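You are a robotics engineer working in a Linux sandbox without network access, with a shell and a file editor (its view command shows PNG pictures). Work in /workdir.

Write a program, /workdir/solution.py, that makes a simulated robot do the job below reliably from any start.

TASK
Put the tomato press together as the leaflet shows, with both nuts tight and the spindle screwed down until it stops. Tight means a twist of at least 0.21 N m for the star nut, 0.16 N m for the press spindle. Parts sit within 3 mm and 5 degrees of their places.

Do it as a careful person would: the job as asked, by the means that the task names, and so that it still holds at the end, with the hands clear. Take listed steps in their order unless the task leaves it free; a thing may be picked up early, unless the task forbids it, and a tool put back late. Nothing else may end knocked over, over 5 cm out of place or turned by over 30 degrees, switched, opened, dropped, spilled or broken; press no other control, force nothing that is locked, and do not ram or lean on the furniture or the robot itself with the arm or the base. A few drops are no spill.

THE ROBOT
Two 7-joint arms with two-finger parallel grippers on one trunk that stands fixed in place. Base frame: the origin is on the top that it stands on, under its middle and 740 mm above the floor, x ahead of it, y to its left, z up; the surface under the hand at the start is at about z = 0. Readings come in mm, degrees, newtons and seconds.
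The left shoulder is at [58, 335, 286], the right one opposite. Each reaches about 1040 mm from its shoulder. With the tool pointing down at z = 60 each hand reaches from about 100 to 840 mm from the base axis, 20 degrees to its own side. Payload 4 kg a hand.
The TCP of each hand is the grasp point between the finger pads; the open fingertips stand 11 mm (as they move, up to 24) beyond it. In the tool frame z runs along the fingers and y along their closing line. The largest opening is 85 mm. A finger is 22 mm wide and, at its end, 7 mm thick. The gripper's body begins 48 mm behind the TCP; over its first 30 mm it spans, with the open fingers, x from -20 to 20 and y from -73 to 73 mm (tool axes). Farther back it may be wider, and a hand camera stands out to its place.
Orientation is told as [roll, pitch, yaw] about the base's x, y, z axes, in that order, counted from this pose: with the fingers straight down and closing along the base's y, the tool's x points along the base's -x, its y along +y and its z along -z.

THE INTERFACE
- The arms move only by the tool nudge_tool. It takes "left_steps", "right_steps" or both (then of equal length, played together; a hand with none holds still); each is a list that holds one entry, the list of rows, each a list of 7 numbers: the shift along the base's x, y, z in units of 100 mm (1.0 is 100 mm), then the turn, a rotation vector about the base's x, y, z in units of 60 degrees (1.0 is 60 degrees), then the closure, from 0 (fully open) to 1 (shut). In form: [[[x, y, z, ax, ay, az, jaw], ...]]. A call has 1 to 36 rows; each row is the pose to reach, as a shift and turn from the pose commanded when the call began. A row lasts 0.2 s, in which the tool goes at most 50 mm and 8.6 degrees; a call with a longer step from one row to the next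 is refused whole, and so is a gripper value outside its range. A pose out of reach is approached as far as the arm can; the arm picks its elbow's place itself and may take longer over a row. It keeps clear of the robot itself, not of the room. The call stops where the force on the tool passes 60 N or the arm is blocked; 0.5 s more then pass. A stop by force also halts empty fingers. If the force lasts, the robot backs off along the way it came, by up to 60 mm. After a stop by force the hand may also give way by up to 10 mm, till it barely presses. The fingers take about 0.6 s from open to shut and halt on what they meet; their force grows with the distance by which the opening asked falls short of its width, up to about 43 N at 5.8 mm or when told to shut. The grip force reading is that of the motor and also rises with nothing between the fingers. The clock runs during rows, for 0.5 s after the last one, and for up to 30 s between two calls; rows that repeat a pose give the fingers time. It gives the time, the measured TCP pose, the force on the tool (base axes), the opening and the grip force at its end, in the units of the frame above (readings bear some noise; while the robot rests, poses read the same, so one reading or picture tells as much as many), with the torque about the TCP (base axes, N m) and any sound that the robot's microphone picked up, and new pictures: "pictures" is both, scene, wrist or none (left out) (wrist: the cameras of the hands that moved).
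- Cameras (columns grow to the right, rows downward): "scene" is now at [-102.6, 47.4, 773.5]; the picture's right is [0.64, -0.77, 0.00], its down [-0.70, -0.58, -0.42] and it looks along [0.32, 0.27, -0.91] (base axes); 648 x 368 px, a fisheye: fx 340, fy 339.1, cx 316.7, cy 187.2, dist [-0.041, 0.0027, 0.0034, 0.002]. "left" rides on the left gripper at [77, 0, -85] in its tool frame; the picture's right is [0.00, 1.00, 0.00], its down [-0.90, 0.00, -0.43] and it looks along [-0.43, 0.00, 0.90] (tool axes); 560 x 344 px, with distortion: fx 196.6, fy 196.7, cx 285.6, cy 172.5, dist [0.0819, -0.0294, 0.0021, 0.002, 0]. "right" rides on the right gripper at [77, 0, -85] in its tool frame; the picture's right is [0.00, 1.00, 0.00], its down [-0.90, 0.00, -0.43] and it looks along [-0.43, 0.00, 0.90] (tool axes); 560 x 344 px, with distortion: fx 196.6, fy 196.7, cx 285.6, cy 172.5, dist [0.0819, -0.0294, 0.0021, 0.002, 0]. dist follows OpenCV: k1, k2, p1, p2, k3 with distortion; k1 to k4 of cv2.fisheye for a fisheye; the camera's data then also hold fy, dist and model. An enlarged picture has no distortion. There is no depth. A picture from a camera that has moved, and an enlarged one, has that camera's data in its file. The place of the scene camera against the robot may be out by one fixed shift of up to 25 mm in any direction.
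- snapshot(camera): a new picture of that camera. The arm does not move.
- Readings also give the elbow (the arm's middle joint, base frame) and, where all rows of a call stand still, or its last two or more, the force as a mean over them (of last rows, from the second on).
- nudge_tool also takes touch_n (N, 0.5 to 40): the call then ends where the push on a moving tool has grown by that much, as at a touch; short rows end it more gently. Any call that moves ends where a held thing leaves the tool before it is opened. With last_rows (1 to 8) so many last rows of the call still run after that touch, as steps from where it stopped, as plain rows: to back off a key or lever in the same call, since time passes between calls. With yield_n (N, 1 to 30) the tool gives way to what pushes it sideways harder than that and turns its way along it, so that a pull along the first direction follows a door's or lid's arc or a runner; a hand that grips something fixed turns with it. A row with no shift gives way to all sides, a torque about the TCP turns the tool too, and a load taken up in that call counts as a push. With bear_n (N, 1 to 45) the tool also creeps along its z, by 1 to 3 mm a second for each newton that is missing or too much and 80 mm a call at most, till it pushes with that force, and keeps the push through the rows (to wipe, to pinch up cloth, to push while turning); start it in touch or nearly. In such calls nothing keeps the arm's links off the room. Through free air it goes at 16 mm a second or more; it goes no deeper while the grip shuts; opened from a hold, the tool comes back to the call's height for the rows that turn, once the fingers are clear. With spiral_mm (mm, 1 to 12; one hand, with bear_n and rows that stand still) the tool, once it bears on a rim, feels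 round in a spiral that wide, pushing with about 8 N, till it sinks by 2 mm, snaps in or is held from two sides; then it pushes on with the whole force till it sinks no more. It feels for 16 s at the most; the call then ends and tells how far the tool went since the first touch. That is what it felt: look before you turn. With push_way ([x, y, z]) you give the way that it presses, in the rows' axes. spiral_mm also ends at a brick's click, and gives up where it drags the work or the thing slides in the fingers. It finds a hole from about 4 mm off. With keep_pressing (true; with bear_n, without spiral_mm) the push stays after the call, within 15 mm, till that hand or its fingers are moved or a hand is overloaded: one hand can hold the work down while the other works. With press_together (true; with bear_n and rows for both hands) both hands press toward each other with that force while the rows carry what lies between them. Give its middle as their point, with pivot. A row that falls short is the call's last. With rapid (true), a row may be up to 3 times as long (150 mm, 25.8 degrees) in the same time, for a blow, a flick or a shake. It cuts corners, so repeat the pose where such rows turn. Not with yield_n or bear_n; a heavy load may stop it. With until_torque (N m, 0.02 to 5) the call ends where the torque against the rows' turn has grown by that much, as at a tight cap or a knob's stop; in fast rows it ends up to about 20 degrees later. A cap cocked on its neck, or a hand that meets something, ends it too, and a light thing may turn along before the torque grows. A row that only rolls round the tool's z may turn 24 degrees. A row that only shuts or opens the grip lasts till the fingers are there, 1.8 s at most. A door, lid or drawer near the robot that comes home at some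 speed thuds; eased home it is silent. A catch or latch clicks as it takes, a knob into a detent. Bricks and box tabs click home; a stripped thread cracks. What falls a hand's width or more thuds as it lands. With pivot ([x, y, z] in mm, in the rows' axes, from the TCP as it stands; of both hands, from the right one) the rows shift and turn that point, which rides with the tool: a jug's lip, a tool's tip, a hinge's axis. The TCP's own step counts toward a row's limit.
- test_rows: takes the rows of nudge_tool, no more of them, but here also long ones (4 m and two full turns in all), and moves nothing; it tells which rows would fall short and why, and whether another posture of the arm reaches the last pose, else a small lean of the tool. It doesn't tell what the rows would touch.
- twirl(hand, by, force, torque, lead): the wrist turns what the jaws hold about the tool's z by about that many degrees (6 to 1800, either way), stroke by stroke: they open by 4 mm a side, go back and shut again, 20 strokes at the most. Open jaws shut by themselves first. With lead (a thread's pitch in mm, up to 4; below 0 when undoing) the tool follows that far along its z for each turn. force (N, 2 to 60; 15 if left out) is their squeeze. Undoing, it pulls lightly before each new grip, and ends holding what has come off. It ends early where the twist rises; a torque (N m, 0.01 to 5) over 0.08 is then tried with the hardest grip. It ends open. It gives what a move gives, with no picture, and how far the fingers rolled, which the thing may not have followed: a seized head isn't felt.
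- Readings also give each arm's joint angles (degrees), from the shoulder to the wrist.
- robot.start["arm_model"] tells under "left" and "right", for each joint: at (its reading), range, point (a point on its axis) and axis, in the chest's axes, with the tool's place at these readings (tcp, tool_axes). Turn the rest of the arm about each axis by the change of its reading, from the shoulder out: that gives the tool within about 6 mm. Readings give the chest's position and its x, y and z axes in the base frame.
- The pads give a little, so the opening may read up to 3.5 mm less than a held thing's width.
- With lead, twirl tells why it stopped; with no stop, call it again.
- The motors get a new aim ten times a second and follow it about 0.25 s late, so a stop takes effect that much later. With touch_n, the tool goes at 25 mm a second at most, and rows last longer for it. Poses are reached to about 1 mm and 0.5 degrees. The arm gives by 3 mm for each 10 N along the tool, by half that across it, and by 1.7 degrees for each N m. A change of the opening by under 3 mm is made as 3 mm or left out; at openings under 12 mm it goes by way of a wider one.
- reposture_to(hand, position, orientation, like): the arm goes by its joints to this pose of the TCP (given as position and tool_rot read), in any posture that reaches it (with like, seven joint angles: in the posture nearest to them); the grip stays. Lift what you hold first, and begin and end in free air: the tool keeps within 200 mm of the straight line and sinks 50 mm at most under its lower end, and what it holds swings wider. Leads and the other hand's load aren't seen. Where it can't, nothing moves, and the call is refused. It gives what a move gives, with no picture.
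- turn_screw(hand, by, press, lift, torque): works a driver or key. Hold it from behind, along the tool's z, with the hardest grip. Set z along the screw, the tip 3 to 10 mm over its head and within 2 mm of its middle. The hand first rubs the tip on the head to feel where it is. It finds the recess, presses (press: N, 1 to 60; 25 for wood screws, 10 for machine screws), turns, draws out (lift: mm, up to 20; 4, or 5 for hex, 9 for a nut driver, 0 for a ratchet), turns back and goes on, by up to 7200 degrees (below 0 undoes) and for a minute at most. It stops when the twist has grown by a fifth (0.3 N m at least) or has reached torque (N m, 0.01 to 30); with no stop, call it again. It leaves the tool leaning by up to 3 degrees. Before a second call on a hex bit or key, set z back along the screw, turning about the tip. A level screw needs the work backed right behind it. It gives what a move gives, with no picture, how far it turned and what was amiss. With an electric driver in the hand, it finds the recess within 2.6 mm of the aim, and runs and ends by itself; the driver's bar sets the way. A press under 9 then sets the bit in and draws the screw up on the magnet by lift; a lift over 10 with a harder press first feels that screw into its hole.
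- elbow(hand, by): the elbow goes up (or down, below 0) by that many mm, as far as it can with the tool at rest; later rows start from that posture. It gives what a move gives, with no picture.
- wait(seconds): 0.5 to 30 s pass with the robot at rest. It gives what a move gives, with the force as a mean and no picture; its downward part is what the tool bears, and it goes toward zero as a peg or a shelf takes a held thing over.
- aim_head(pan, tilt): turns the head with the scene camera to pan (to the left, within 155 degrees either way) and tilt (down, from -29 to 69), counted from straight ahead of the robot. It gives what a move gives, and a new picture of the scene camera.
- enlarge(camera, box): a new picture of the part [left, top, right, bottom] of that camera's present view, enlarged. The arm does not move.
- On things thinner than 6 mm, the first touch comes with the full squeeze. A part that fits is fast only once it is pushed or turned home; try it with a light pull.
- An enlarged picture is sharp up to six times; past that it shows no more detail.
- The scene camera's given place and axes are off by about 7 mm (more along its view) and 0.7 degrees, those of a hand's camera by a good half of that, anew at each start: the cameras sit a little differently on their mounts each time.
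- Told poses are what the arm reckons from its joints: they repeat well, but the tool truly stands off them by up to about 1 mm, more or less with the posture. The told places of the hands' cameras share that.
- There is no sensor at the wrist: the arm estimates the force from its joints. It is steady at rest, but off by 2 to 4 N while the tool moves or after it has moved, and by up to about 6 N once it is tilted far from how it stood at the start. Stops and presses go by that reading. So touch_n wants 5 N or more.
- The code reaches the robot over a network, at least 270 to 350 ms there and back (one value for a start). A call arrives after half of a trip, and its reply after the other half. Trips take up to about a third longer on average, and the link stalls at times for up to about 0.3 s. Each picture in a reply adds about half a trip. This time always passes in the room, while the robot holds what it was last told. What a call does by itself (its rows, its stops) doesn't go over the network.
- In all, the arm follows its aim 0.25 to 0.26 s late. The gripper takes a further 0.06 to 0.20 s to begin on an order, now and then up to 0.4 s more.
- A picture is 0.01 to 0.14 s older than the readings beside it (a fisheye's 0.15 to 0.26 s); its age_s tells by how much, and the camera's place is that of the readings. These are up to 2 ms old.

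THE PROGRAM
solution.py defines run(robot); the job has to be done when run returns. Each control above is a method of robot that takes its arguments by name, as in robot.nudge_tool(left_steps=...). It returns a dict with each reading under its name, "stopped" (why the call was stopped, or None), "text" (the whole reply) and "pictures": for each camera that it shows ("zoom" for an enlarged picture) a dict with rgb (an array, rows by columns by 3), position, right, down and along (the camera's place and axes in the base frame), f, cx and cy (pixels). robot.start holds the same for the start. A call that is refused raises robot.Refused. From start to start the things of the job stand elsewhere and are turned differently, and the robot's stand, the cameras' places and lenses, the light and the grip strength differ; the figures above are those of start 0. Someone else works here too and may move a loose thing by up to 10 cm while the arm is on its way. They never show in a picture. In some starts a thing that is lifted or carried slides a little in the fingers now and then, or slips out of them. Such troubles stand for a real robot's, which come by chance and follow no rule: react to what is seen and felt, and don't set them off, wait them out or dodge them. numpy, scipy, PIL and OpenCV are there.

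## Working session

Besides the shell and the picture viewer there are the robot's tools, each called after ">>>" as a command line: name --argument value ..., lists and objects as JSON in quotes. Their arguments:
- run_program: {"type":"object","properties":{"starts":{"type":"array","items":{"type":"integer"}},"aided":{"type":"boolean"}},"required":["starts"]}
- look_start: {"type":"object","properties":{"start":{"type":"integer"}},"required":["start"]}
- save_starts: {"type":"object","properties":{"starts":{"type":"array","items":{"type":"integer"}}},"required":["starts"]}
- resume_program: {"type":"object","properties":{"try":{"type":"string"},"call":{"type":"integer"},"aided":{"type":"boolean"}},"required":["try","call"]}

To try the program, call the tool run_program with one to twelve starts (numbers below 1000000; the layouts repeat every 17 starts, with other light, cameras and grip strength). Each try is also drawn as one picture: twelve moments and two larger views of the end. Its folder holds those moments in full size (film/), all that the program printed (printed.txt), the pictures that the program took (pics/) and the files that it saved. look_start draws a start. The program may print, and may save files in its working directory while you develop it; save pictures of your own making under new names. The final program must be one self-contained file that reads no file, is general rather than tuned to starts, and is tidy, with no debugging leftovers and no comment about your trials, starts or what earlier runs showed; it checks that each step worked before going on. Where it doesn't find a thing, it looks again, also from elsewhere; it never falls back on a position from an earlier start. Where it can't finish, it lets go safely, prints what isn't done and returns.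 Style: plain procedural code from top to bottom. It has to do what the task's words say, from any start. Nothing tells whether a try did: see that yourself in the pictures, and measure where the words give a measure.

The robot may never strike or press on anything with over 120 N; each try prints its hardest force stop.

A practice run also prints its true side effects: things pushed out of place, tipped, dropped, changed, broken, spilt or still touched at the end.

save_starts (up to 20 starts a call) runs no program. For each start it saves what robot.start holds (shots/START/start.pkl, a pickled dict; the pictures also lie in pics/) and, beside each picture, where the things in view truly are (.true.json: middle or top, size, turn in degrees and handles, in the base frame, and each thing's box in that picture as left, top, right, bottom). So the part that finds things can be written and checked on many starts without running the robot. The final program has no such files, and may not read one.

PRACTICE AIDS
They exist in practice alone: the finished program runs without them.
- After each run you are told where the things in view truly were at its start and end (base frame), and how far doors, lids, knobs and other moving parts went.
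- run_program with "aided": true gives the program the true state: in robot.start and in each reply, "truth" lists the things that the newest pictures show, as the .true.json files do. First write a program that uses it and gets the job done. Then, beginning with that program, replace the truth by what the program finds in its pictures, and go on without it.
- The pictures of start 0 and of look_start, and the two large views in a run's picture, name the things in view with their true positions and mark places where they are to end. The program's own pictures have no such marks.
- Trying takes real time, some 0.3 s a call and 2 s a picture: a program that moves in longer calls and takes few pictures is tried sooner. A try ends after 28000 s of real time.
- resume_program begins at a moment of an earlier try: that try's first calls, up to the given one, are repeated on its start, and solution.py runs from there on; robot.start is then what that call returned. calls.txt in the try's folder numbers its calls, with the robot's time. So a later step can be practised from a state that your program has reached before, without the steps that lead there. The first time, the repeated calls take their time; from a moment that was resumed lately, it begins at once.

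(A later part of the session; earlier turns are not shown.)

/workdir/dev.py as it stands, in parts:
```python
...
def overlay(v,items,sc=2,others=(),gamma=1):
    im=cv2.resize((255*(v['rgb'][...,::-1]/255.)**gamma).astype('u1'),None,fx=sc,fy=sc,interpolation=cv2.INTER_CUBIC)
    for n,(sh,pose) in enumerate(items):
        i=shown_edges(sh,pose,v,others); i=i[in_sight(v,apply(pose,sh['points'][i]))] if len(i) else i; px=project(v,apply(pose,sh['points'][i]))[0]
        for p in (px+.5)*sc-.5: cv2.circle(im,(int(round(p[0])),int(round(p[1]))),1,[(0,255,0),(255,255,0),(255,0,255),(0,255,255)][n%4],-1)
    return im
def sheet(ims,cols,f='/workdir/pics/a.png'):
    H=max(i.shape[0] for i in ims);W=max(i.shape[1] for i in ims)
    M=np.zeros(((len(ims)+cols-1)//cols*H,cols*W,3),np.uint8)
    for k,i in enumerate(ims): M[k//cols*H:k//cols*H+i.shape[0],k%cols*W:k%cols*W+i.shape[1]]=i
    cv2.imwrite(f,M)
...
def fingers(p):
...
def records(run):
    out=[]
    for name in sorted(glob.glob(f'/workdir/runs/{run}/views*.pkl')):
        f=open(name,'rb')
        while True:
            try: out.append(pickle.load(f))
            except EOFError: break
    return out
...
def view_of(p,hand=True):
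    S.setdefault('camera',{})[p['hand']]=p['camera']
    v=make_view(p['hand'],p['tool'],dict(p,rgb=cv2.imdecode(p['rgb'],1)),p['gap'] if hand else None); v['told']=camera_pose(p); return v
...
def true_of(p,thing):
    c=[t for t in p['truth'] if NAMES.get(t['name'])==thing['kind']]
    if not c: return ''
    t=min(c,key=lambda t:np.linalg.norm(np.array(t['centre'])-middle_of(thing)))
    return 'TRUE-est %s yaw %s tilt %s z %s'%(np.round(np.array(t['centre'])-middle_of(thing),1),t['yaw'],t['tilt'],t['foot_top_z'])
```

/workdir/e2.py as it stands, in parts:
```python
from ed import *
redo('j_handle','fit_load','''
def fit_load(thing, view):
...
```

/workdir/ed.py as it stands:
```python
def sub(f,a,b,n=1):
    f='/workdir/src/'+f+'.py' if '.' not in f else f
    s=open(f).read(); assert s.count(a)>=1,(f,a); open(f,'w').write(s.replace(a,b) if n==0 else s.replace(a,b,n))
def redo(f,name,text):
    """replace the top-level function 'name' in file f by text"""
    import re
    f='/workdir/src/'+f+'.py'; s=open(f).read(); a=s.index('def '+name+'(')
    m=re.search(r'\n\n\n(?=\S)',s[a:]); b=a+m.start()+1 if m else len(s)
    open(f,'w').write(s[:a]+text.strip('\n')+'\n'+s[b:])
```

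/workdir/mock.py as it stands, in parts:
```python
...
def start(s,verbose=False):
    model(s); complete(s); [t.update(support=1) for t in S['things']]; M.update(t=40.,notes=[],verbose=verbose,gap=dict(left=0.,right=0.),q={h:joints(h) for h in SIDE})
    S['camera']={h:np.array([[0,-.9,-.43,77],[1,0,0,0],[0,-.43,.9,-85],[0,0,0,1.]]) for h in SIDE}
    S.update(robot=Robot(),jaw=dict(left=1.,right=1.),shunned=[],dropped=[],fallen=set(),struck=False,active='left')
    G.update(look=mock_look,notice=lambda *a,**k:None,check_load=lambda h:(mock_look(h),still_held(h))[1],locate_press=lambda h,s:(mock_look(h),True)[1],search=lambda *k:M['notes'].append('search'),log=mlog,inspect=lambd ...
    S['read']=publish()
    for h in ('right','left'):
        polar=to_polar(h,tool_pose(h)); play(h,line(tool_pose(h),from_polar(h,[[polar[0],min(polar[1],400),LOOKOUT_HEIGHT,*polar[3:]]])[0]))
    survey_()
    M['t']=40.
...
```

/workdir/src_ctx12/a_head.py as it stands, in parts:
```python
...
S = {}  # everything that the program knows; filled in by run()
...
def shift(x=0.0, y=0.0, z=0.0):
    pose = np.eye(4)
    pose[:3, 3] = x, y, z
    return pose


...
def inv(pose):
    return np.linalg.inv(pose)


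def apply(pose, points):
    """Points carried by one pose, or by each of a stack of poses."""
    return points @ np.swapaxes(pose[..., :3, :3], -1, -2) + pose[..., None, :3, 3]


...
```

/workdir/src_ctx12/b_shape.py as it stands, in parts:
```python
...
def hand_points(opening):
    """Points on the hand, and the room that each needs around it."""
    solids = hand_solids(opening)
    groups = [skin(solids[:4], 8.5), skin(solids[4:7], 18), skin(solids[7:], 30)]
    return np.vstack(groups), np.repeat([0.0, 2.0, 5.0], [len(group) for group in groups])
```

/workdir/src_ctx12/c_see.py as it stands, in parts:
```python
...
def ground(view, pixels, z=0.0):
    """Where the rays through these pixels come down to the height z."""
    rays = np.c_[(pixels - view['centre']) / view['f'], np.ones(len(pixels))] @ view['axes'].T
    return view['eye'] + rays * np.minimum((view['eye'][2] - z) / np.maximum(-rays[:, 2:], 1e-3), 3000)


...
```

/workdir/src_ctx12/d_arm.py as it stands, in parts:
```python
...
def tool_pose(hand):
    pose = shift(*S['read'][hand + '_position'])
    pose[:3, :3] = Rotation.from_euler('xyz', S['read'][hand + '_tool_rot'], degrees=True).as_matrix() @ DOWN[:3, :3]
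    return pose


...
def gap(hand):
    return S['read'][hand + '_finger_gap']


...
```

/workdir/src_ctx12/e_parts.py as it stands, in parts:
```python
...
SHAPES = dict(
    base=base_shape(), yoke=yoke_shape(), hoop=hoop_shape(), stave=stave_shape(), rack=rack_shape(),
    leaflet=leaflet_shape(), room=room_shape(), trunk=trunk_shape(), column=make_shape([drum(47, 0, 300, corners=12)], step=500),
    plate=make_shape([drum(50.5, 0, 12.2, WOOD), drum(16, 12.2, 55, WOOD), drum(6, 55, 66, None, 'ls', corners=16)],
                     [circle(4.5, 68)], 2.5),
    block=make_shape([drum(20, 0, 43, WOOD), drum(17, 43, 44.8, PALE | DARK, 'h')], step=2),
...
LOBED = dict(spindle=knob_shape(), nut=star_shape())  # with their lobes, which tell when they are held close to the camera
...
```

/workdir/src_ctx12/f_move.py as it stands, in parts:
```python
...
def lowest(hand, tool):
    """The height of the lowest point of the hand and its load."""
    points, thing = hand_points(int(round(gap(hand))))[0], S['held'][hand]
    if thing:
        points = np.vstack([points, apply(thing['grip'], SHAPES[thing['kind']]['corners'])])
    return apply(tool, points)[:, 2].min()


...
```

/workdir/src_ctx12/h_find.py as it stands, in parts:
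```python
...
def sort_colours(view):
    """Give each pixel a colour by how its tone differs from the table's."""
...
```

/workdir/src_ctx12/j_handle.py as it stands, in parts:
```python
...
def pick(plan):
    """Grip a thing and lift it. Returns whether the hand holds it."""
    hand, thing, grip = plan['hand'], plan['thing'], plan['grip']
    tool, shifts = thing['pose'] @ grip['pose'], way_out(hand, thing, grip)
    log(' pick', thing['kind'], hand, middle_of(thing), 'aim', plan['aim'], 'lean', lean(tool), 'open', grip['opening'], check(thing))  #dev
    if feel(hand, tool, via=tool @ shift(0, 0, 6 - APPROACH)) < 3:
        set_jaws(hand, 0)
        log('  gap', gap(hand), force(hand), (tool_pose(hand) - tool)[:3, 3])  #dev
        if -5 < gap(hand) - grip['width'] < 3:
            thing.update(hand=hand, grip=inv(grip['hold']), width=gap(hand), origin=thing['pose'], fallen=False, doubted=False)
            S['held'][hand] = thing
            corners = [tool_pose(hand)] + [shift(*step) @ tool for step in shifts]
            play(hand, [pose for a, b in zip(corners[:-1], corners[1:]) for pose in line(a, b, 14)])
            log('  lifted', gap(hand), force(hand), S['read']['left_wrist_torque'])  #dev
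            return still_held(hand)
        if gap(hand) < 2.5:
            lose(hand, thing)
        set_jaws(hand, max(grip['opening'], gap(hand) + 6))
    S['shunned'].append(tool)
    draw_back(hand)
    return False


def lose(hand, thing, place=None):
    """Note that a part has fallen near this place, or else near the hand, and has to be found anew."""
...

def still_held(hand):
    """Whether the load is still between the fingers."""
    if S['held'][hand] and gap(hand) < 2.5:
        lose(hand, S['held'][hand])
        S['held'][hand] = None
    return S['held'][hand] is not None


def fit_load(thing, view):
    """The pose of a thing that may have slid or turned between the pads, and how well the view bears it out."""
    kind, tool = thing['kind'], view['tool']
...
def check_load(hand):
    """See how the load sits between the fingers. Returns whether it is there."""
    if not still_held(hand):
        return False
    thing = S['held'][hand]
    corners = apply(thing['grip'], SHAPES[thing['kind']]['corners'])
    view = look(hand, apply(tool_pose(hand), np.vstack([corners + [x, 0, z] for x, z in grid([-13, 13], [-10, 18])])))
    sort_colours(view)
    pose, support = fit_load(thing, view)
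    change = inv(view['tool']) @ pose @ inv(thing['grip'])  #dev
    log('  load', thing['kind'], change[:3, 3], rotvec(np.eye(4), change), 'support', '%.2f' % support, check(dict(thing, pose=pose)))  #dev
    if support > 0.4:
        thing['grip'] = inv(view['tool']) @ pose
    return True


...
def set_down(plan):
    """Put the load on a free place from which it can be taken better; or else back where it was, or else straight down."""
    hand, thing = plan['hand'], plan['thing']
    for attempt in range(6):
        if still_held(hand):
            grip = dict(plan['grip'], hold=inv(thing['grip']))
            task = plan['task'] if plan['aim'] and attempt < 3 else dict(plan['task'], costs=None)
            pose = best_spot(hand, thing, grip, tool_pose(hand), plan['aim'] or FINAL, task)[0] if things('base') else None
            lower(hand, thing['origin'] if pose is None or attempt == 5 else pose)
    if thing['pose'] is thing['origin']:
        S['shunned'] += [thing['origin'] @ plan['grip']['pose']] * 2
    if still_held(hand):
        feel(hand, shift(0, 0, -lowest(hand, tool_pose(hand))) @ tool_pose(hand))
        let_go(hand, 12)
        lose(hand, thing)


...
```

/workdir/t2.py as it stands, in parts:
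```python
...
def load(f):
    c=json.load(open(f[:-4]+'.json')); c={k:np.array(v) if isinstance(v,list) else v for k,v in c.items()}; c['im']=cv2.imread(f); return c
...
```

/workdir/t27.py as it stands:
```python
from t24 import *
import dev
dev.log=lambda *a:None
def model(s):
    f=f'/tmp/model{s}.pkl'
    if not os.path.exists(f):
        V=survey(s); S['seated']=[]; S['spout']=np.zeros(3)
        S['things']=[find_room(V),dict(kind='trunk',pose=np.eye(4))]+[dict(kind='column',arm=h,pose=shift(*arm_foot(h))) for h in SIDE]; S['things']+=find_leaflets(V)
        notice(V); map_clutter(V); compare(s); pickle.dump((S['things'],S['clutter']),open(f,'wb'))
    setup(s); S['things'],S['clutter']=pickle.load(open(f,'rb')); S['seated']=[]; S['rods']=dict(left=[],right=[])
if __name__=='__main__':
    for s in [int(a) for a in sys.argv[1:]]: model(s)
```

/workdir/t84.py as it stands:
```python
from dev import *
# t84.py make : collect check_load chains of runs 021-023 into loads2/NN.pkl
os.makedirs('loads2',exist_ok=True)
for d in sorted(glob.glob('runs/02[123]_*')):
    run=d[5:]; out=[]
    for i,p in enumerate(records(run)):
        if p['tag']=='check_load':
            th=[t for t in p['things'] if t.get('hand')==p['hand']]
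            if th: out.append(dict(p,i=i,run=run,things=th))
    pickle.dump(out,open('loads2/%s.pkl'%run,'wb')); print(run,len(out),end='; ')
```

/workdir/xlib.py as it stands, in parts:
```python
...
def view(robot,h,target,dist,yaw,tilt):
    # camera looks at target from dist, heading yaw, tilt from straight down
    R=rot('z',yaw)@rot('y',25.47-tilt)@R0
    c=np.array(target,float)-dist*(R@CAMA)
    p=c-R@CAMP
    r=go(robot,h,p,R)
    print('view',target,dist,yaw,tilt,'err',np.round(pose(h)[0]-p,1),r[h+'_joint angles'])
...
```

View /workdir/pics/a.png

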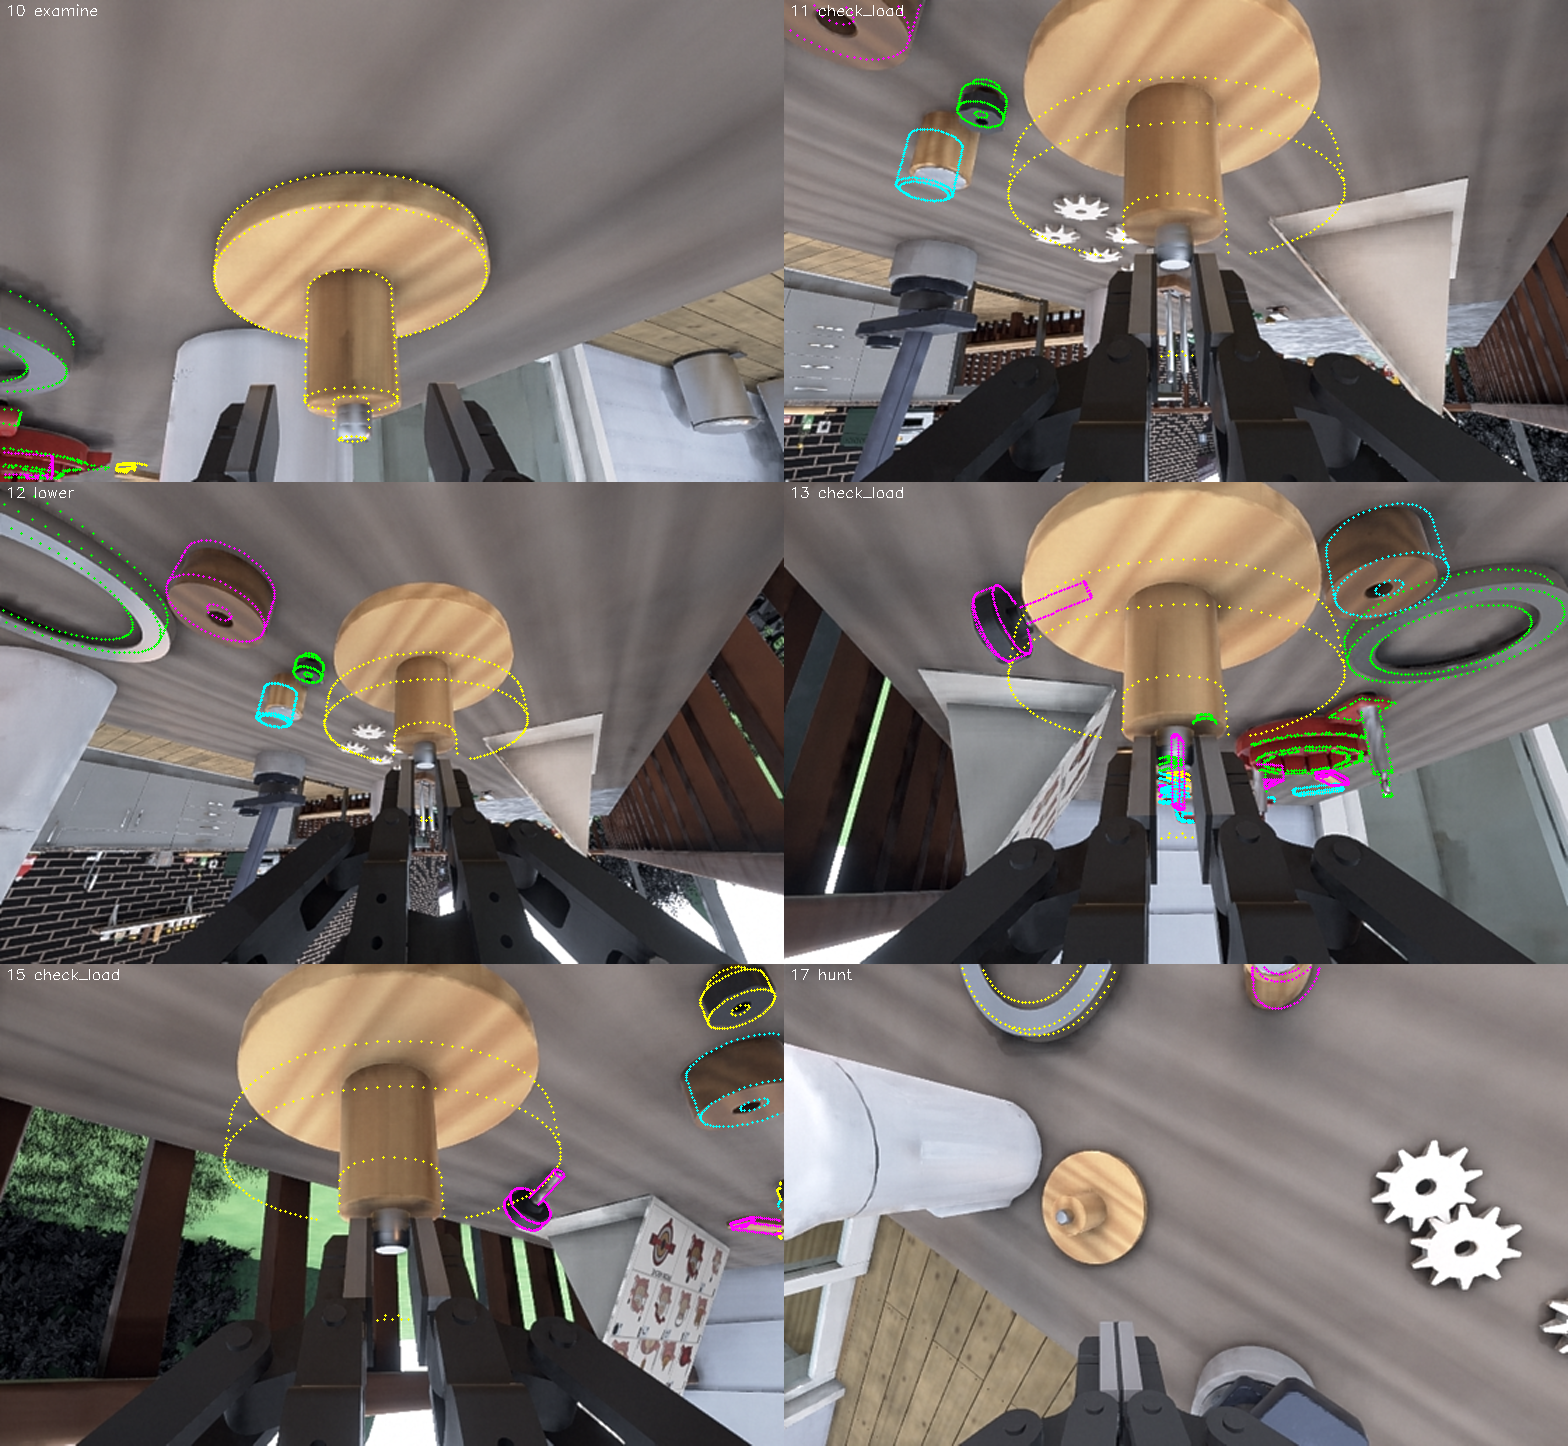

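```bash
cd /workdir; cat src/d_arm.py src/f_move.py
```

```text
# ---------------------------------------------------------------- the arms

SIDE = {'left': 1, 'right': -1}
OTHER_HAND = {'left': 'right', 'right': 'left'}


def arm_foot(hand):
    return np.array(S['arm'][hand]['point'][0][:2])


@functools.cache
def joint_table(hand):
    """For each joint: its reading in the arm's model, a point on its axis, the axis, and that as a cross product."""
    model = S['arm'][hand]
    axes = unit(np.array(model['axis'], float))
    return [(at, np.array(point), axis, np.cross(np.eye(3), axis)) for at, point, axis in zip(model['at'], model['point'], axes)]


def forward(hand, q):
    """Tool poses, joint places and joint axes for a stack of joint angles."""
    rot, move = np.eye(3) * np.ones((len(q), 1, 1)), S['chest']
    places, axes = np.zeros((2, len(q), 7, 3))
    for j, (at, point, axis, cross) in enumerate(joint_table(hand)):
        places[:, j], axes[:, j] = rot @ point + move, rot @ axis
        a = np.radians(q[:, j] - at)[:, None, None]
        rot = rot + rot @ (np.sin(a) * cross + (1 - np.cos(a)) * (cross @ cross))
        move = places[:, j] - rot @ point
    tool = np.eye(4) * np.ones((len(q), 1, 1))
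    tool[:, :3, :3] = rot @ np.array(S['arm'][hand]['tool_axes']).T
    tool[:, :3, 3] = rot @ np.array(S['arm'][hand]['tcp']) + move
    return tool, places, axes


def solve(hand, goals, q, rounds):
    """Joint angles for the goals by least joint motion from q, as the arm itself finds them."""
    limits = np.array(S['arm'][hand]['range']) + [2, -2]
    limits[3, 0] = 14
    for n in range(rounds + 1):
        tool, places, axes = forward(hand, q)
        error = np.hstack([(goals[..., :3, 3] - tool[:, :3, 3]) / 300, np.radians(rotvec(tool, goals))])
        if n == rounds or np.abs(error).max() < 2e-4:
            return q, 300 * np.linalg.norm(error, axis=1), places
        jac = np.concatenate([np.cross(axes, tool[:, None, :3, 3] - places) / 300, axes], 2)
        step = (jac @ np.linalg.solve(np.swapaxes(jac, 1, 2) @ jac + 5e-4 * np.eye(6), error[..., None]))[..., 0]
        step *= np.minimum(1, 0.4 / np.maximum(np.abs(step).max(1, keepdims=True), 1e-9))
        q = np.clip(q + np.degrees(step), limits[:, 0], limits[:, 1])


def tool_pose(hand):
    pose = shift(*S['read'][hand + '_position'])
    pose[:3, :3] = Rotation.from_euler('xyz', S['read'][hand + '_tool_rot'], degrees=True).as_matrix() @ DOWN[:3, :3]
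    return pose


def joints(hand):
    return np.array(S['read'][hand + '_joint angles'], float)


def gap(hand):
    return S['read'][hand + '_finger_gap']


def force(hand):
    return np.array(S['read'][hand + '_wrist_force'], float)


def line(a, b, mm=46.0, degrees=8.0):
    """Poses along the straight way from a to b, without a itself."""
    rot = rotvec(a, b)
    count = int(max(1, np.ceil(distance(a, b) / mm), np.ceil(np.linalg.norm(rot) / degrees)))
    poses = []
    for part in np.arange(1, count + 1) / count:
        pose = twist(np.r_[0, 0, 0, np.radians(rot) * part]) @ a
        pose[:3, 3] = a[:3, 3] + part * (b[:3, 3] - a[:3, 3])
        poses.append(pose)
    return poses



def command(name, **arguments):
    """Work one of the robot's controls. Returns why it stopped short or was refused, if so."""
    try:
        S['read'] = getattr(S['robot'], name)(**arguments)
    except S['robot'].Refused as refusal:
        log('  REFUSED', name, refusal)  #dev
        return str(refusal)
    if S['read']['stopped'] and 'as was asked' not in S['read']['stopped']: log('  STOPPED', name, S['read']['stopped'])  #dev
    if 'sound' in S['read']['text'] or 'heard' in S['read']['text']: log('  SOUND', S['read']['text'][-200:])  #dev
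    return S['read']['stopped']


def play(hand, poses, **options):
    """Send the hand through these poses. Returns why it stopped short, if it did."""
    poses = np.array(poses)
    while len(poses):
        start = tool_pose(hand)
        rows = np.c_[(poses[:36, :3, 3] - start[:3, 3]) / 100, rotvec(start, poses[:36]) / 60]
        steps = np.diff(np.vstack([np.zeros(6), rows]), axis=0)
        allowed = (np.linalg.norm(steps[:, :3], axis=1) < 0.499) & (np.linalg.norm(steps[:, 3:], axis=1) < 0.143)
        count = np.r_[allowed, False].argmin()
        if not count:
            return 'the arm fell short'
        rows = np.c_[rows[:count], np.full(count, S['jaw'][hand])]
        stopped = command('nudge_tool', **{hand + '_steps': [rows.tolist()]}, **options)
        if stopped:
            return stopped
        poses = poses[count:]
    return None


def aim_jaws(hand, opening):
    """The opening that the hand takes up during its next move."""
    S['jaw'][hand] = float(np.clip(1 - opening / 85, 0, 1))


def set_jaws(hand, opening):
    aim_jaws(hand, opening)
    play(hand, [tool_pose(hand)] * 2)


# ---------------------------------------------------------------- room to move

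def bounds(thing):
    """The corners of the box round a thing, and the inverse of its pose."""
    if thing.get('bounds', [None])[0] is not thing['pose']:
        corners = apply(thing['pose'], SHAPES[thing['kind']]['corners']).astype(np.float32)
        thing['bounds'] = thing['pose'], corners.min(0), corners.max(0), inv(thing['pose']).astype(np.float32)
    return thing['bounds'][1:]


def room_at(points, skip=(), most=20):
    """How far points are from the nearest thing on the table, up to the most."""
    flat = np.ascontiguousarray(points.reshape(-1, 3).T, np.float32)
    room = np.full(flat.shape[1], most, np.float32)
    low, high = flat.min(1) - most, flat.max(1) + most
    for thing in S['things']:
        first, last, back = bounds(thing)
        if (first > high).any() or (last < low).any() or thing.get('hand') or any(thing is other for other in skip):
            continue
        near = np.flatnonzero(((flat > first[:, None] - most) & (flat < last[:, None] + most)).all(0))
        local = back[:3, :3] @ flat[:, near] + back[:3, 3:]
        for solid in SHAPES[thing['kind']]['solids'] if len(near) else []:
            close = np.flatnonzero(((local > solid['box'][0] - most) & (local < solid['box'][1] + most)).all(0))
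            apart = (solid['planes'][:, :3] @ local[:, close] - solid['planes'][:, 3:]).max(0)
            room[near[close]] = np.minimum(room[near[close]], apart)
    return room.reshape(points.shape[:-1])


def clutter_room(points):
    """How far points are from the low things of no known kind."""
    cells = (points[..., 1::-1] - CELLS[0, :2]) / 5
    return np.maximum(lookup(S['clutter'], cells), points[..., 2] - 25)


def from_rod(points, a, b):
    """How far points are from the straight line between a and b."""
    along = (((points - a) * (b - a)).sum(-1) / np.square(b - a).sum(-1)).clip(0, 1)
    return np.linalg.norm(points - a - along[..., None] * (b - a), axis=-1)


def note_rest(hand):
    """Note where an arm's links are while it waits."""
    tool, places, _ = forward(hand, joints(hand)[None])
    S['rods'][hand] = [(places[0, 1], places[0, 3], 55), (places[0, 3], places[0, 5], 55), (places[0, 5], tool[0, :3, 3], 90)]


def room_from_robot(points, hand):
    """How far points are from the other arm, where it last came to rest."""
    rods = S['rods'][OTHER_HAND[hand]]
    flat = np.ascontiguousarray(points.reshape(-1, 3).T)
    low, high = flat.min(1) - 130, flat.max(1) + 130
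    return np.min([np.full(points.shape[:-1], 99.0)]
                  + [from_rod(points, a, b) - radius for a, b, radius in rods
                     if (np.maximum(a, b) > low).all() and (np.minimum(a, b) < high).all()], 0)


def hand_room(hand, poses, opening, skip=()):
    """The least room around the hand at each of these poses."""
    points, needs = hand_points(int(round(opening)))
    points = apply(poses, points)
    room = np.minimum(room_at(points, skip, 23), clutter_room(points))
    room = np.minimum(room, room_from_robot(points[:, ::3], hand).min(1)[:, None]) - needs
    return np.minimum(room.min(1), np.where(needs > 0, points[..., 2] + 2, 99).min(1))


@functools.cache
def thing_points(kind):
    return skin(SHAPES[kind]['solids'], 9)


def load_room(hand, thing, poses, skip=()):
    """The least room around a carried thing at each of these poses of it."""
    points = apply(poses, thing_points(thing['kind']))
    return np.minimum(room_at(points, [thing, *skip]), room_from_robot(points, hand)).min(1)


def arm_room(hand, places):
    """The least room around the arm's links, for a stack of joint places."""
    parts = span(0, 1, 0.125)[:, None]
    links = [places[:, None, a] + parts * (places[:, None, b] - places[:, None, a]) for a, b in ((1, 3), (3, 5), (5, 6))]
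    points = np.concatenate(links, 1)
    own = [thing for thing in S['things'] if thing.get('arm') == hand]
    room = np.minimum(np.minimum(room_at(points, own, 80), points[..., 2]), room_from_robot(points, hand))
    column = from_rod(links[2], np.r_[arm_foot(hand), 0], np.r_[arm_foot(hand), 300]) - 47
    return np.minimum(room.min(1), column.min(1)) - 50


# ---------------------------------------------------------------- travel

SAFE_HEIGHT = 128.0  # above all that may stand loose on the table


def to_polar(hand, poses):
    """Bearing and distance from the arm's foot, height, the fingers' lean (two parts) and the roll about them."""
    out = poses[..., :2, 3] - arm_foot(hand)
    bearing = heading(out)
    local = Rotation.from_rotvec(-bearing[..., None] * Z, degrees=True).as_matrix() @ poses[..., :3, :3]
    swing = unit(np.cross(-Z, local[..., 2])) * np.degrees(np.arccos(-local[..., 2, 2:].clip(-1, 1)))
    upright = Rotation.from_rotvec(-swing, degrees=True).as_matrix() @ local
    return np.stack([bearing, np.linalg.norm(out, axis=-1), poses[..., 2, 3], swing[..., 0], swing[..., 1],
                     heading(upright[..., 0])], -1)


def from_polar(hand, polar):
    """The poses for a stack of such figures; at no roll the camera is on the outer side."""
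    polar = np.array(polar, float)
    turns = [polar[:, :1] * Z, polar[:, 3:6] * [1, 1, 0], (polar[:, 5:] + 180) * Z]
    bearing, swing, roll = (Rotation.from_rotvec(t, degrees=True).as_matrix() for t in turns)
    poses = np.tile(np.eye(4), (len(polar), 1, 1))
    poses[:, :3, :3] = bearing @ swing @ roll @ DOWN[:3, :3]
    poses[:, :3, 3] = np.r_[arm_foot(hand), 0] + bearing[:, :, 0] * polar[:, 1:2] + polar[:, 2:3] * Z
    return poses


def postures(hand, poses):
    """Elbow-up joint angles for these poses, and what each costs; a pose out of reach costs 999."""
    polar = to_polar(hand, poses)
    q = np.tile([0.0, 30, 0, 90, 0, 60, 0], (len(poses), 1))
    q[:, 0], q[:, 6] = -SIDE[hand] * polar[:, 0], -SIDE[hand] * polar[:, 5].clip(-150, 150)
    q, miss, places = solve(hand, poses, q, 14)
    limits = np.array(S['arm'][hand]['range'], float)
    limits[5, 0] = 0
    spare = np.minimum(q - limits[:, 0], limits[:, 1] - q)
    room = arm_room(hand, places)
    cost = np.maximum(0, 1 - spare / [20, 20, 100, 30, 60, 20, 25]).sum(1) + np.maximum(0, 1 - room / 25)
    return q, np.where((miss < 0.5) & (spare > [4, 4, 4, 2.2, 4, 4, 4]).all(1) & (room > 4), cost, 999)


def links_are_clear(hand, places):
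    """Whether the arm's links have room all through these postures; they need less if they start with little."""
    room = arm_room(hand, places)
    return room.min() > min(room[0] - 8, 0)


def follows(hand, poses, q):
    """The joint angles after these poses if the arm can follow them from q, else None."""
    q, trail = q[None], [forward(hand, q[None])[1][0]]
    for pose in poses:
        q, miss, places = solve(hand, pose, q, 4)
        if miss[0] > 1.5:
            return None
        trail.append(places[0])
    return q[0] if links_are_clear(hand, np.array(trail)) else None


def way_room(hand, poses):
    """The least room around the hand and its load at each pose."""
    room = np.minimum(hand_room(hand, poses, max(gap(hand), 85 * (1 - S['jaw'][hand]))), poses[:, 2, 3] - 20)
    thing = S['held'][hand]
    if thing:
        carried = poses @ thing['grip']
        room = np.min([room, load_room(hand, thing, carried), apply(carried, SHAPES[thing['kind']]['corners'])[..., 2].min(1)], 0)
    return room


def is_clear(hand, poses, growth=0.25):
    """Whether the hand has room on this way; it needs less near the ends if it is tight there."""
    room = way_room(hand, poses)
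    needs = [min(room[end], 6) - 2 + growth * (distance(poses, poses[end]) + angle(poses, poses[end])) for end in (0, -1)]
    return (room >= np.minimum(np.minimum(*needs), 16)).all()


def lowest(hand, tool):
    """The height of the lowest point of the hand and its load."""
    points, thing = hand_points(int(round(gap(hand))))[0], S['held'][hand]
    if thing:
        points = np.vstack([points, apply(thing['grip'], SHAPES[thing['kind']]['corners'])])
    return apply(tool, points)[:, 2].min()


def eased(fine):
    """Rows along these closely spaced poses that start and end gently."""
    length = np.r_[0, np.cumsum(np.maximum(distance(fine[:-1], fine[1:]) / 43, angle(fine[:-1], fine[1:]) / 7.2))]
    steps = np.r_[0.4, np.ones(max(0, int(np.ceil(length[-1] - 1.25)))), 0.6, 0.25]
    index = np.interp(np.cumsum(steps) / steps.sum() * length[-1], length, np.arange(len(fine)))
    return list(fine[np.round(index).astype(int)]) if length[-1] > 0.005 else []


def polar_way(hand, first, last):
    """Rows round the arm's foot, from one set of polar figures to another."""
    return eased(from_polar(hand, first + span(0, 1, 0.002)[:, None] * (last - first)))


def way_up(hand, pose, q, height):
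    """The end of a straight way up from this pose, with nothing lower than the height, and the joint angles there; or None."""
    rise = height - lowest(hand, pose)
    if rise <= 0:
        return pose, q
    outward, back = unit(pose[:3, 3] * [1, 1, 0] - np.r_[arm_foot(hand), 0]), -pose[:3, 2] * [1, 1, 0]
    across = np.cross(Z, outward)
    for aside in (0 * X, back, -0.5 * outward, 0.5 * outward, 0.6 * across, -0.6 * across, 2 * back, -1.2 * outward, 1.2 * outward):
        top = shift(*rise * (Z + aside)) @ pose
        poses = np.array([pose] + line(pose, top, 20))
        angles = follows(hand, poses, q)
        if angles is not None and is_clear(hand, poses, 0):
            return top, angles
    return None


def way_by_rows(hand, start, goal, q, like, heights):
    """The shortest clear way round the arm's foot, at one of the heights, that ends near a posture; or None."""
    first, last = to_polar(hand, start), to_polar(hand, goal)
    last[5] += 360 * np.round((first[5] - SIDE[hand] * (like[6] - q[6]) - last[5]) / 360)
    for height in heights:
        stops = [first] + [np.r_[end[:2], height, end[3:]] for end in (first, last) if height] + [last]
        poses = [pose for a, b in zip(stops[:-1], stops[1:]) for pose in polar_way(hand, a, b)]
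        if is_clear(hand, np.array([start] + poses + [goal])):
            angles = follows(hand, poses, q)
            if angles is not None and np.abs(angles - like)[[1, 3, 5]].max() < 8 and np.abs(angles - like).max() < 40:
                return poses
    return None


def way_by_joints(hand, start, goal):
    """Postures that lead from one to another, if need be by way of a raised or a folded arm; or None."""
    stops = [[None] + [np.r_[-SIDE[hand] * to_polar(hand, forward(hand, q[None])[0][0])[0], middle, q[6]]
                       for middle in ([-2, 0, 84, 0, 88], [-24, 0, 112, 0, 92])] for q in (start, goal)]
    ways = [[q for q in (start, first, last, goal) if q is not None] for first in stops[0] for last in stops[1]]
    for way in sorted(ways, key=lambda way: np.abs(np.diff(way, axis=0)).max(1).sum()):
        legs = list(zip(way[:-1], way[1:]))
        tools, places, _ = forward(hand, np.vstack([np.linspace(a, b, 2 + int(np.abs(b - a).max() / 3)) for a, b in legs]))
        if is_clear(hand, tools) and links_are_clear(hand, places):
            return [q for a, b in legs for q in np.linspace(a, b, 2 + int(np.abs(b - a)[:6].max() / 60))[1:]]
    return None


def reposture(hand, q):
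    """Move the arm by its joints. Returns whether it got there."""
    pose = forward(hand, q[None])[0][0]
    orientation = Rotation.from_matrix(pose[:3, :3] @ DOWN[:3, :3]).as_euler('xyz', degrees=True)
    return not command('reposture_to', hand=hand, position=pose[:3, 3].tolist(), orientation=orientation.tolist(), like=q.tolist())


def straight(a, b):
    return eased(np.array([a] + line(a, b, 1, 0.2)))


def travel(hand, goal, like=None):
    """Take the hand to the goal through free air, to end near a posture. Returns whether it got there."""
    if arm_room(hand, forward(hand, joints(hand)[None])[1])[0] < 0:
        command('elbow', hand=hand, by=60)
        log('  elbow', joints(hand), arm_room(hand, forward(hand, joints(hand)[None])[1]), S['read']['text'][:150])  #dev
    start = tool_pose(hand)
    like = postures(hand, goal[None])[0][0] if like is None else like
    poses = way_by_rows(hand, start, goal, joints(hand), like, [None])
    if poses is None:
        up, down = way_up(hand, start, joints(hand), SAFE_HEIGHT), way_up(hand, goal, like, SAFE_HEIGHT)
        if not up:
            draw_back(hand)
        if not up or not down:
            log('  no way', 'up' if not up else 'down', to_polar(hand, start), to_polar(hand, goal))  #dev
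            return False
        top = max(up[0][2, 3], down[0][2, 3])
        across = way_by_rows(hand, up[0], down[0], up[1], down[1], [None, top] + [z for z in (200, 270, 350, 430) if z > top + 20])
        if across is None:
            stops = way_by_joints(hand, up[1], down[1])
            log('  by joints', stops and len(stops), joints(hand).round(), like.round())  #dev
            if not stops or play(hand, straight(start, up[0])) or not all(reposture(hand, q) for q in stops):
                return False
            poses = straight(tool_pose(hand), goal)
        else:
            poses = straight(start, up[0]) + across + straight(down[0], goal)
    return not play(hand, poses) and distance(tool_pose(hand), goal) < 6


def go_over(hand, tool, height, back=0.0):
    """Travel to above this pose of the tool, drawn back along the fingers, with nothing lower than the height."""
    near = tool @ shift(0, 0, -back)
    q = follows(hand, line(tool, near), postures(hand, tool[None])[0][0])
    top = q is not None and way_up(hand, near, q, height)
    return bool(top) and travel(hand, *top)
```

```bash
cd /workdir; awk '{print}' runs/024_start119/calls.txt | sed -n 20,62p | cut -c1-150; cat > tt.py <<'E'
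from dev import *
R=records('024_start119'); p=R[17]; v=view_of(p)
print(ground(v,np.array([[(1425-784)/1.4,(1185-964)/1.4],[(1465-784)/1.4,(1247-964)/1.4]]),3))
for i in range(9,22): print(i,R[i]['t'],R[i]['tag'],R[i]['tool'][:3,3].round(),R[i]['tool'][:3,2].round(2),R[i]['tool'][:3,0].round(2))
E
python3 tt.py
```

```text
20 36.1 s enlarge
21 39.2 s reposture_to
22 42.7 s reposture_to
23 44.1 s nudge_tool
24 44.4 s enlarge
25 46.6 s nudge_tool
26 47.0 s enlarge
27 63.9 s nudge_tool
28 64.3 s enlarge
29 66.6 s nudge_tool
30 66.9 s enlarge
31 70.0 s nudge_tool
32 71.7 s nudge_tool
33 73.2 s nudge_tool
34 78.1 s nudge_tool
35 78.4 s enlarge
36 79.2 s enlarge
37 81.4 s nudge_tool
38 83.5 s nudge_tool
39 88.6 s nudge_tool
40 89.0 s enlarge
41 89.6 s enlarge
42 91.8 s nudge_tool
43 93.9 s nudge_tool
44 95.5 s nudge_tool
45 98.0 s reposture_to
46 99.4 s nudge_tool
47 99.7 s enlarge
48 100.3 s enlarge
49 102.5 s nudge_tool
50 106.5 s nudge_tool
51 111.0 s nudge_tool
52 112.7 s nudge_tool
53 113.9 s nudge_tool
54 119.2 s nudge_tool
55 119.6 s enlarge
56 129.8 s nudge_tool
57 132.6 s nudge_tool
58 133.0 s enlarge
59 136.1 s reposture_to
60 142.3 s reposture_to
61 143.7 s nudge_tool
62 144.2 s enlarge
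[[205.72  19.42   3.  ]
 [186.13 -26.76   3.  ]]
9 63.9 examine [ 84. 187. 153.] [-0.33  0.55 -0.77] [ 0.38 -0.66 -0.64]
10 66.6 examine [ 84. 187.  80.] [-0.32  0.56 -0.76] [ 0.38 -0.66 -0.65]
11 78.1 check_load [490. 236. 178.] [-0.32 -0.56 -0.76] [ 0.38  0.66 -0.65]
12 78.1 lower [490. 236. 178.] [-0.32 -0.56 -0.76] [ 0.38  0.66 -0.65]
13 88.6 check_load [487. 217. 177.] [-0.11  0.64 -0.76] [ 0.13 -0.75 -0.65]
14 88.6 lower [487. 217. 177.] [-0.11  0.64 -0.76] [ 0.13 -0.75 -0.65]
15 99.4 check_load [401.   6. 178.] [ 0.5   0.41 -0.76] [-0.59 -0.49 -0.65]
16 99.4 lower [401.   6. 178.] [ 0.5   0.41 -0.76] [-0.59 -0.49 -0.65]
17 119.2 hunt [ 92. 112. 230.] [-0.06  0.4  -0.91] [0.88 0.45 0.13]
18 132.6 borne_out_again [109. 115. 228.] [-0.09  0.4  -0.91] [-0.99  0.09  0.14]
19 143.7 examine [ 31. 202. 154.] [ 0.59  0.25 -0.77] [-0.7  -0.31 -0.64]
20 146.4 examine [ 34. 202.  79.] [ 0.59  0.26 -0.76] [-0.7  -0.31 -0.65]
21 165.1 check_load [396. 493. 178.] [-0.56  0.32 -0.76] [ 0.66 -0.38 -0.65]
```

```bash
cd /workdir; sed -i "s/runs\/02\[123\]_\*/runs\/024_*/" t84.py; python3 t84.py >/dev/null; cat > tt.py <<'E'
from dev import *
import collections
D=collections.defaultdict(list)
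for f in sorted(glob.glob('loads2/*.pkl')):
    for p in pickle.load(open(f,'rb')):
        th=p['things'][0]; d=p['gap']-th['width']; D[th['kind']].append(d)
        if abs(d)>2: print(p['run'][4:],p['i'],th['kind'],'%.0f %.0f'%(th['width'],p['gap']),end=' | ')
print(); print({k:(round(min(v),1),round(max(v),1)) for k,v in D.items()})
E
python3 tt.py; grep -h "  load" runs/024_*/log.txt | awk '{print $3, $(NF)}' | awk '$2<0.55' | sort | uniq -c | head -30; grep -h "  sits" runs/024_*/log.txt | awk '$NF<0.7' | cut -c1-90 | head -30
```

```text
start85 284 yoke 27 22 | start85 286 yoke 27 22 | start111 117 yoke 70 68 | start111 119 yoke 70 68 | start113 229 spindle 54 13 | start113 231 spindle 54 13 | start114 112 hoop 18 6 | start119 11 plate 32 12 | start119 13 plate 32 12 | start119 15 plate 32 12 | start119 192 yoke 27 22 | start119 194 yoke 27 22 | 
{'stave': (0.0, 0.0), 'hoop': (-11.6, 0.5), 'yoke': (-5.2, 0.0), 'nut': (-1.5, 0.0), 'spindle': (-40.5, 0.0), 'plate': (-20.5, 0.0), 'block': (0.0, 0.0)}
      1 plate 0.20
      1 plate 0.25
      1 plate 0.29
      1 stave 0.50
      1 stave 0.53
129   sits [ 0.7 -1.1  4.5] 0.6 support 0.66 
132   sits [-1.8 -0.7  1.5] 0.4 support 0.69 
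158   sits [ 0.8 -0.8  3.8] 0.3 support 0.59 
93   sits [-0.8  0.1  1.1] 0.6 support 0.67 
```

```bash
cd /workdir; grep -n "lowest(\|way_room(\|S\['held'\]\[hand\] = \|'held'\]\[.*\] *=" src/*.py mock.py t47.py | cut -c1-150; cat > /tmp/e.py <<'E'
from ed import *
redo('j_handle','still_held','''def still_held(hand):
    """Whether the load is still between the fingers. If they have closed further, it may have slid a long way."""
    thing = S['held'][hand]
    if thing and gap(hand) < 2.5:
        lose(hand, thing)
        S['held'][hand] = None
    elif thing and gap(hand) < thing['gap'] - 3:
        thing.update(gap=gap(hand), sag=SAG)
    return S['held'][hand] is not None
''')
sub('j_handle',"width=gap(hand), origin=thing['pose'], fallen=False, doubted=False)","width=gap(hand), gap=gap(hand), sag=0.0,\n                         origin=thing['pose'], fallen=False, doubted=False)")
sub('j_handle','''    pose, support = fit_load(thing, view)
''','''    pose, support = fit_load(thing, view)
    if support < 0.45:
        slid = fit_load(dict(thing, grip=inv(view['tool']) @ shift(0, 0, -0.7 * SAG) @ view['tool'] @ thing['grip']), view)
        pose, support = slid if slid[1] > 0.55 else (pose, support)
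''')
sub('j_handle','''    if support > 0.4:
        thing['grip'] = inv(view['tool']) @ pose
''','''    thing.update(dict(grip=inv(view['tool']) @ pose, sag=0.0) if support > 0.4 else dict(sag=SAG))
''')
sub('j_handle',"shift(0, 0, -lowest(hand, tool_pose(hand))) @","shift(0, 0, -lowest(hand, tool_pose(hand)) - thing['sag']) @")
sub('f_move',"        carried = poses @ thing['grip']\n","        carried = shift(0, 0, -thing['sag']) @ poses @ thing['grip']\n")
redo('f_move','lowest','''def lowest(hand, tool):
    """The height of the lowest point of the hand and its load."""
    low, thing = apply(tool, hand_points(int(round(gap(hand))))[0])[:, 2].min(), S['held'][hand]
    return min(low, apply(tool @ thing['grip'], SHAPES[thing['kind']]['corners'])[:, 2].min() - thing['sag']) if thing else low
''')
sub('f_move',"SAFE_HEIGHT = 128.0  # above all that may stand loose on the table\n","SAFE_HEIGHT = 128.0  # above all that may stand loose on the table\nSAG = 36.0  # how much lower than thought a load may hang while it isn't known how it sits in the hand\n")
E
PYTHONPATH=/workdir python3 /tmp/e.py; cat > tt.py <<'E'
from dev import *
ims=[]
for run,ii in [('024_start119',(11,13,15,192)),('023_start113',(229,)),('023_start114',(112,150)),('023_start110',(198,)),('023_start115',(119,123))]:
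  for p in pickle.load(open('loads2/%s.pkl'%run,'rb')):
    if p['i'] in ii:
        th=p['things'][0]; S['table']=p['table']; v=view_of(p); sort_colours(v)
        a=fit_load(th,v); b=fit_load(dict(th,grip=inv(v['tool'])@shift(0,0,-25)@v['tool']@th['grip']),v)
        print(run,p['i'],th['kind'],'%.2f %.2f'%(a[1],b[1]),(b[0]-v['tool']@th['grip'])[:3,3],true_of(p,dict(th,pose=b[0])) if p['truth'] else '')
        sh=LOBED.get(th['kind'],SHAPES[th['kind']]); ims.append(overlay(v,[(sh,a[0]),(sh,b[0])],1))
sheet(ims[:9],3)
E
python3 tt.py
```

```text
src/f_move.py:148:def way_room(hand, poses):
src/f_move.py:160:    room = way_room(hand, poses)
src/f_move.py:165:def lowest(hand, tool):
src/f_move.py:188:    rise = height - lowest(hand, pose)
src/j_handle.py:106:            S['held'][hand] = thing
src/j_handle.py:133:        S['held'][hand] = None
src/j_handle.py:180:    S['held'][hand] = None
src/j_handle.py:222:        feel(hand, shift(0, 0, -lowest(hand, tool_pose(hand))) @ tool_pose(hand))
mock.py:83:    M['stop']=(press_pose()@seat@inv(S['held'][hand]['grip']))[2,3]; r=_ph(hand,seat); M['stop']=None; return r
t47.py:10:        S['held'][h]=next((t for t in p['things'] if t.get('hand')==h),None)
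024_start119 11 plate 0.20 0.80 [ -0.47   0.27 -39.31] 
024_start119 13 plate 0.29 0.80 [  0.73   1.06 -33.05] 
024_start119 15 plate 0.25 0.82 [  0.49  -0.35 -33.13] 
024_start119 192 yoke 0.94 0.62 [  0.06   6.63 -13.01] 
023_start113 229 spindle 1.00 0.48 [ -1.25  -4.04 -19.09] 
023_start114 112 hoop 0.20 0.07 [ -0.26  -0.04 -25.43] TRUE-est [-21.4 -41.4  83.9] yaw 141.0 tilt 73 z [-17.0, 189.0]
023_start114 150 yoke 0.20 0.13 [ -0.49  -0.05 -25.31] TRUE-est [-15.1   0.6  17.6] yaw -86.0 tilt 105 z [109.0, 160.0]
023_start110 198 yoke 0.25 0.17 [  6.44  -3.38 -18.77] TRUE-est [ 5.4 -5.2 19.3] yaw 55.0 tilt 88 z [125.0, 164.0]
023_start115 119 yoke 0.21 0.16 [ -0.48   0.46 -24.66] TRUE-est [-6.7 15.1 14.1] yaw 31.0 tilt 105 z [-5.0, 52.0]
023_start115 123 yoke 0.38 0.24 [ -3.04   3.84 -14.9 ] TRUE-est [ 3.4  0.3 31.6] yaw 39.0 tilt 9 z [124.0, 231.0]
```

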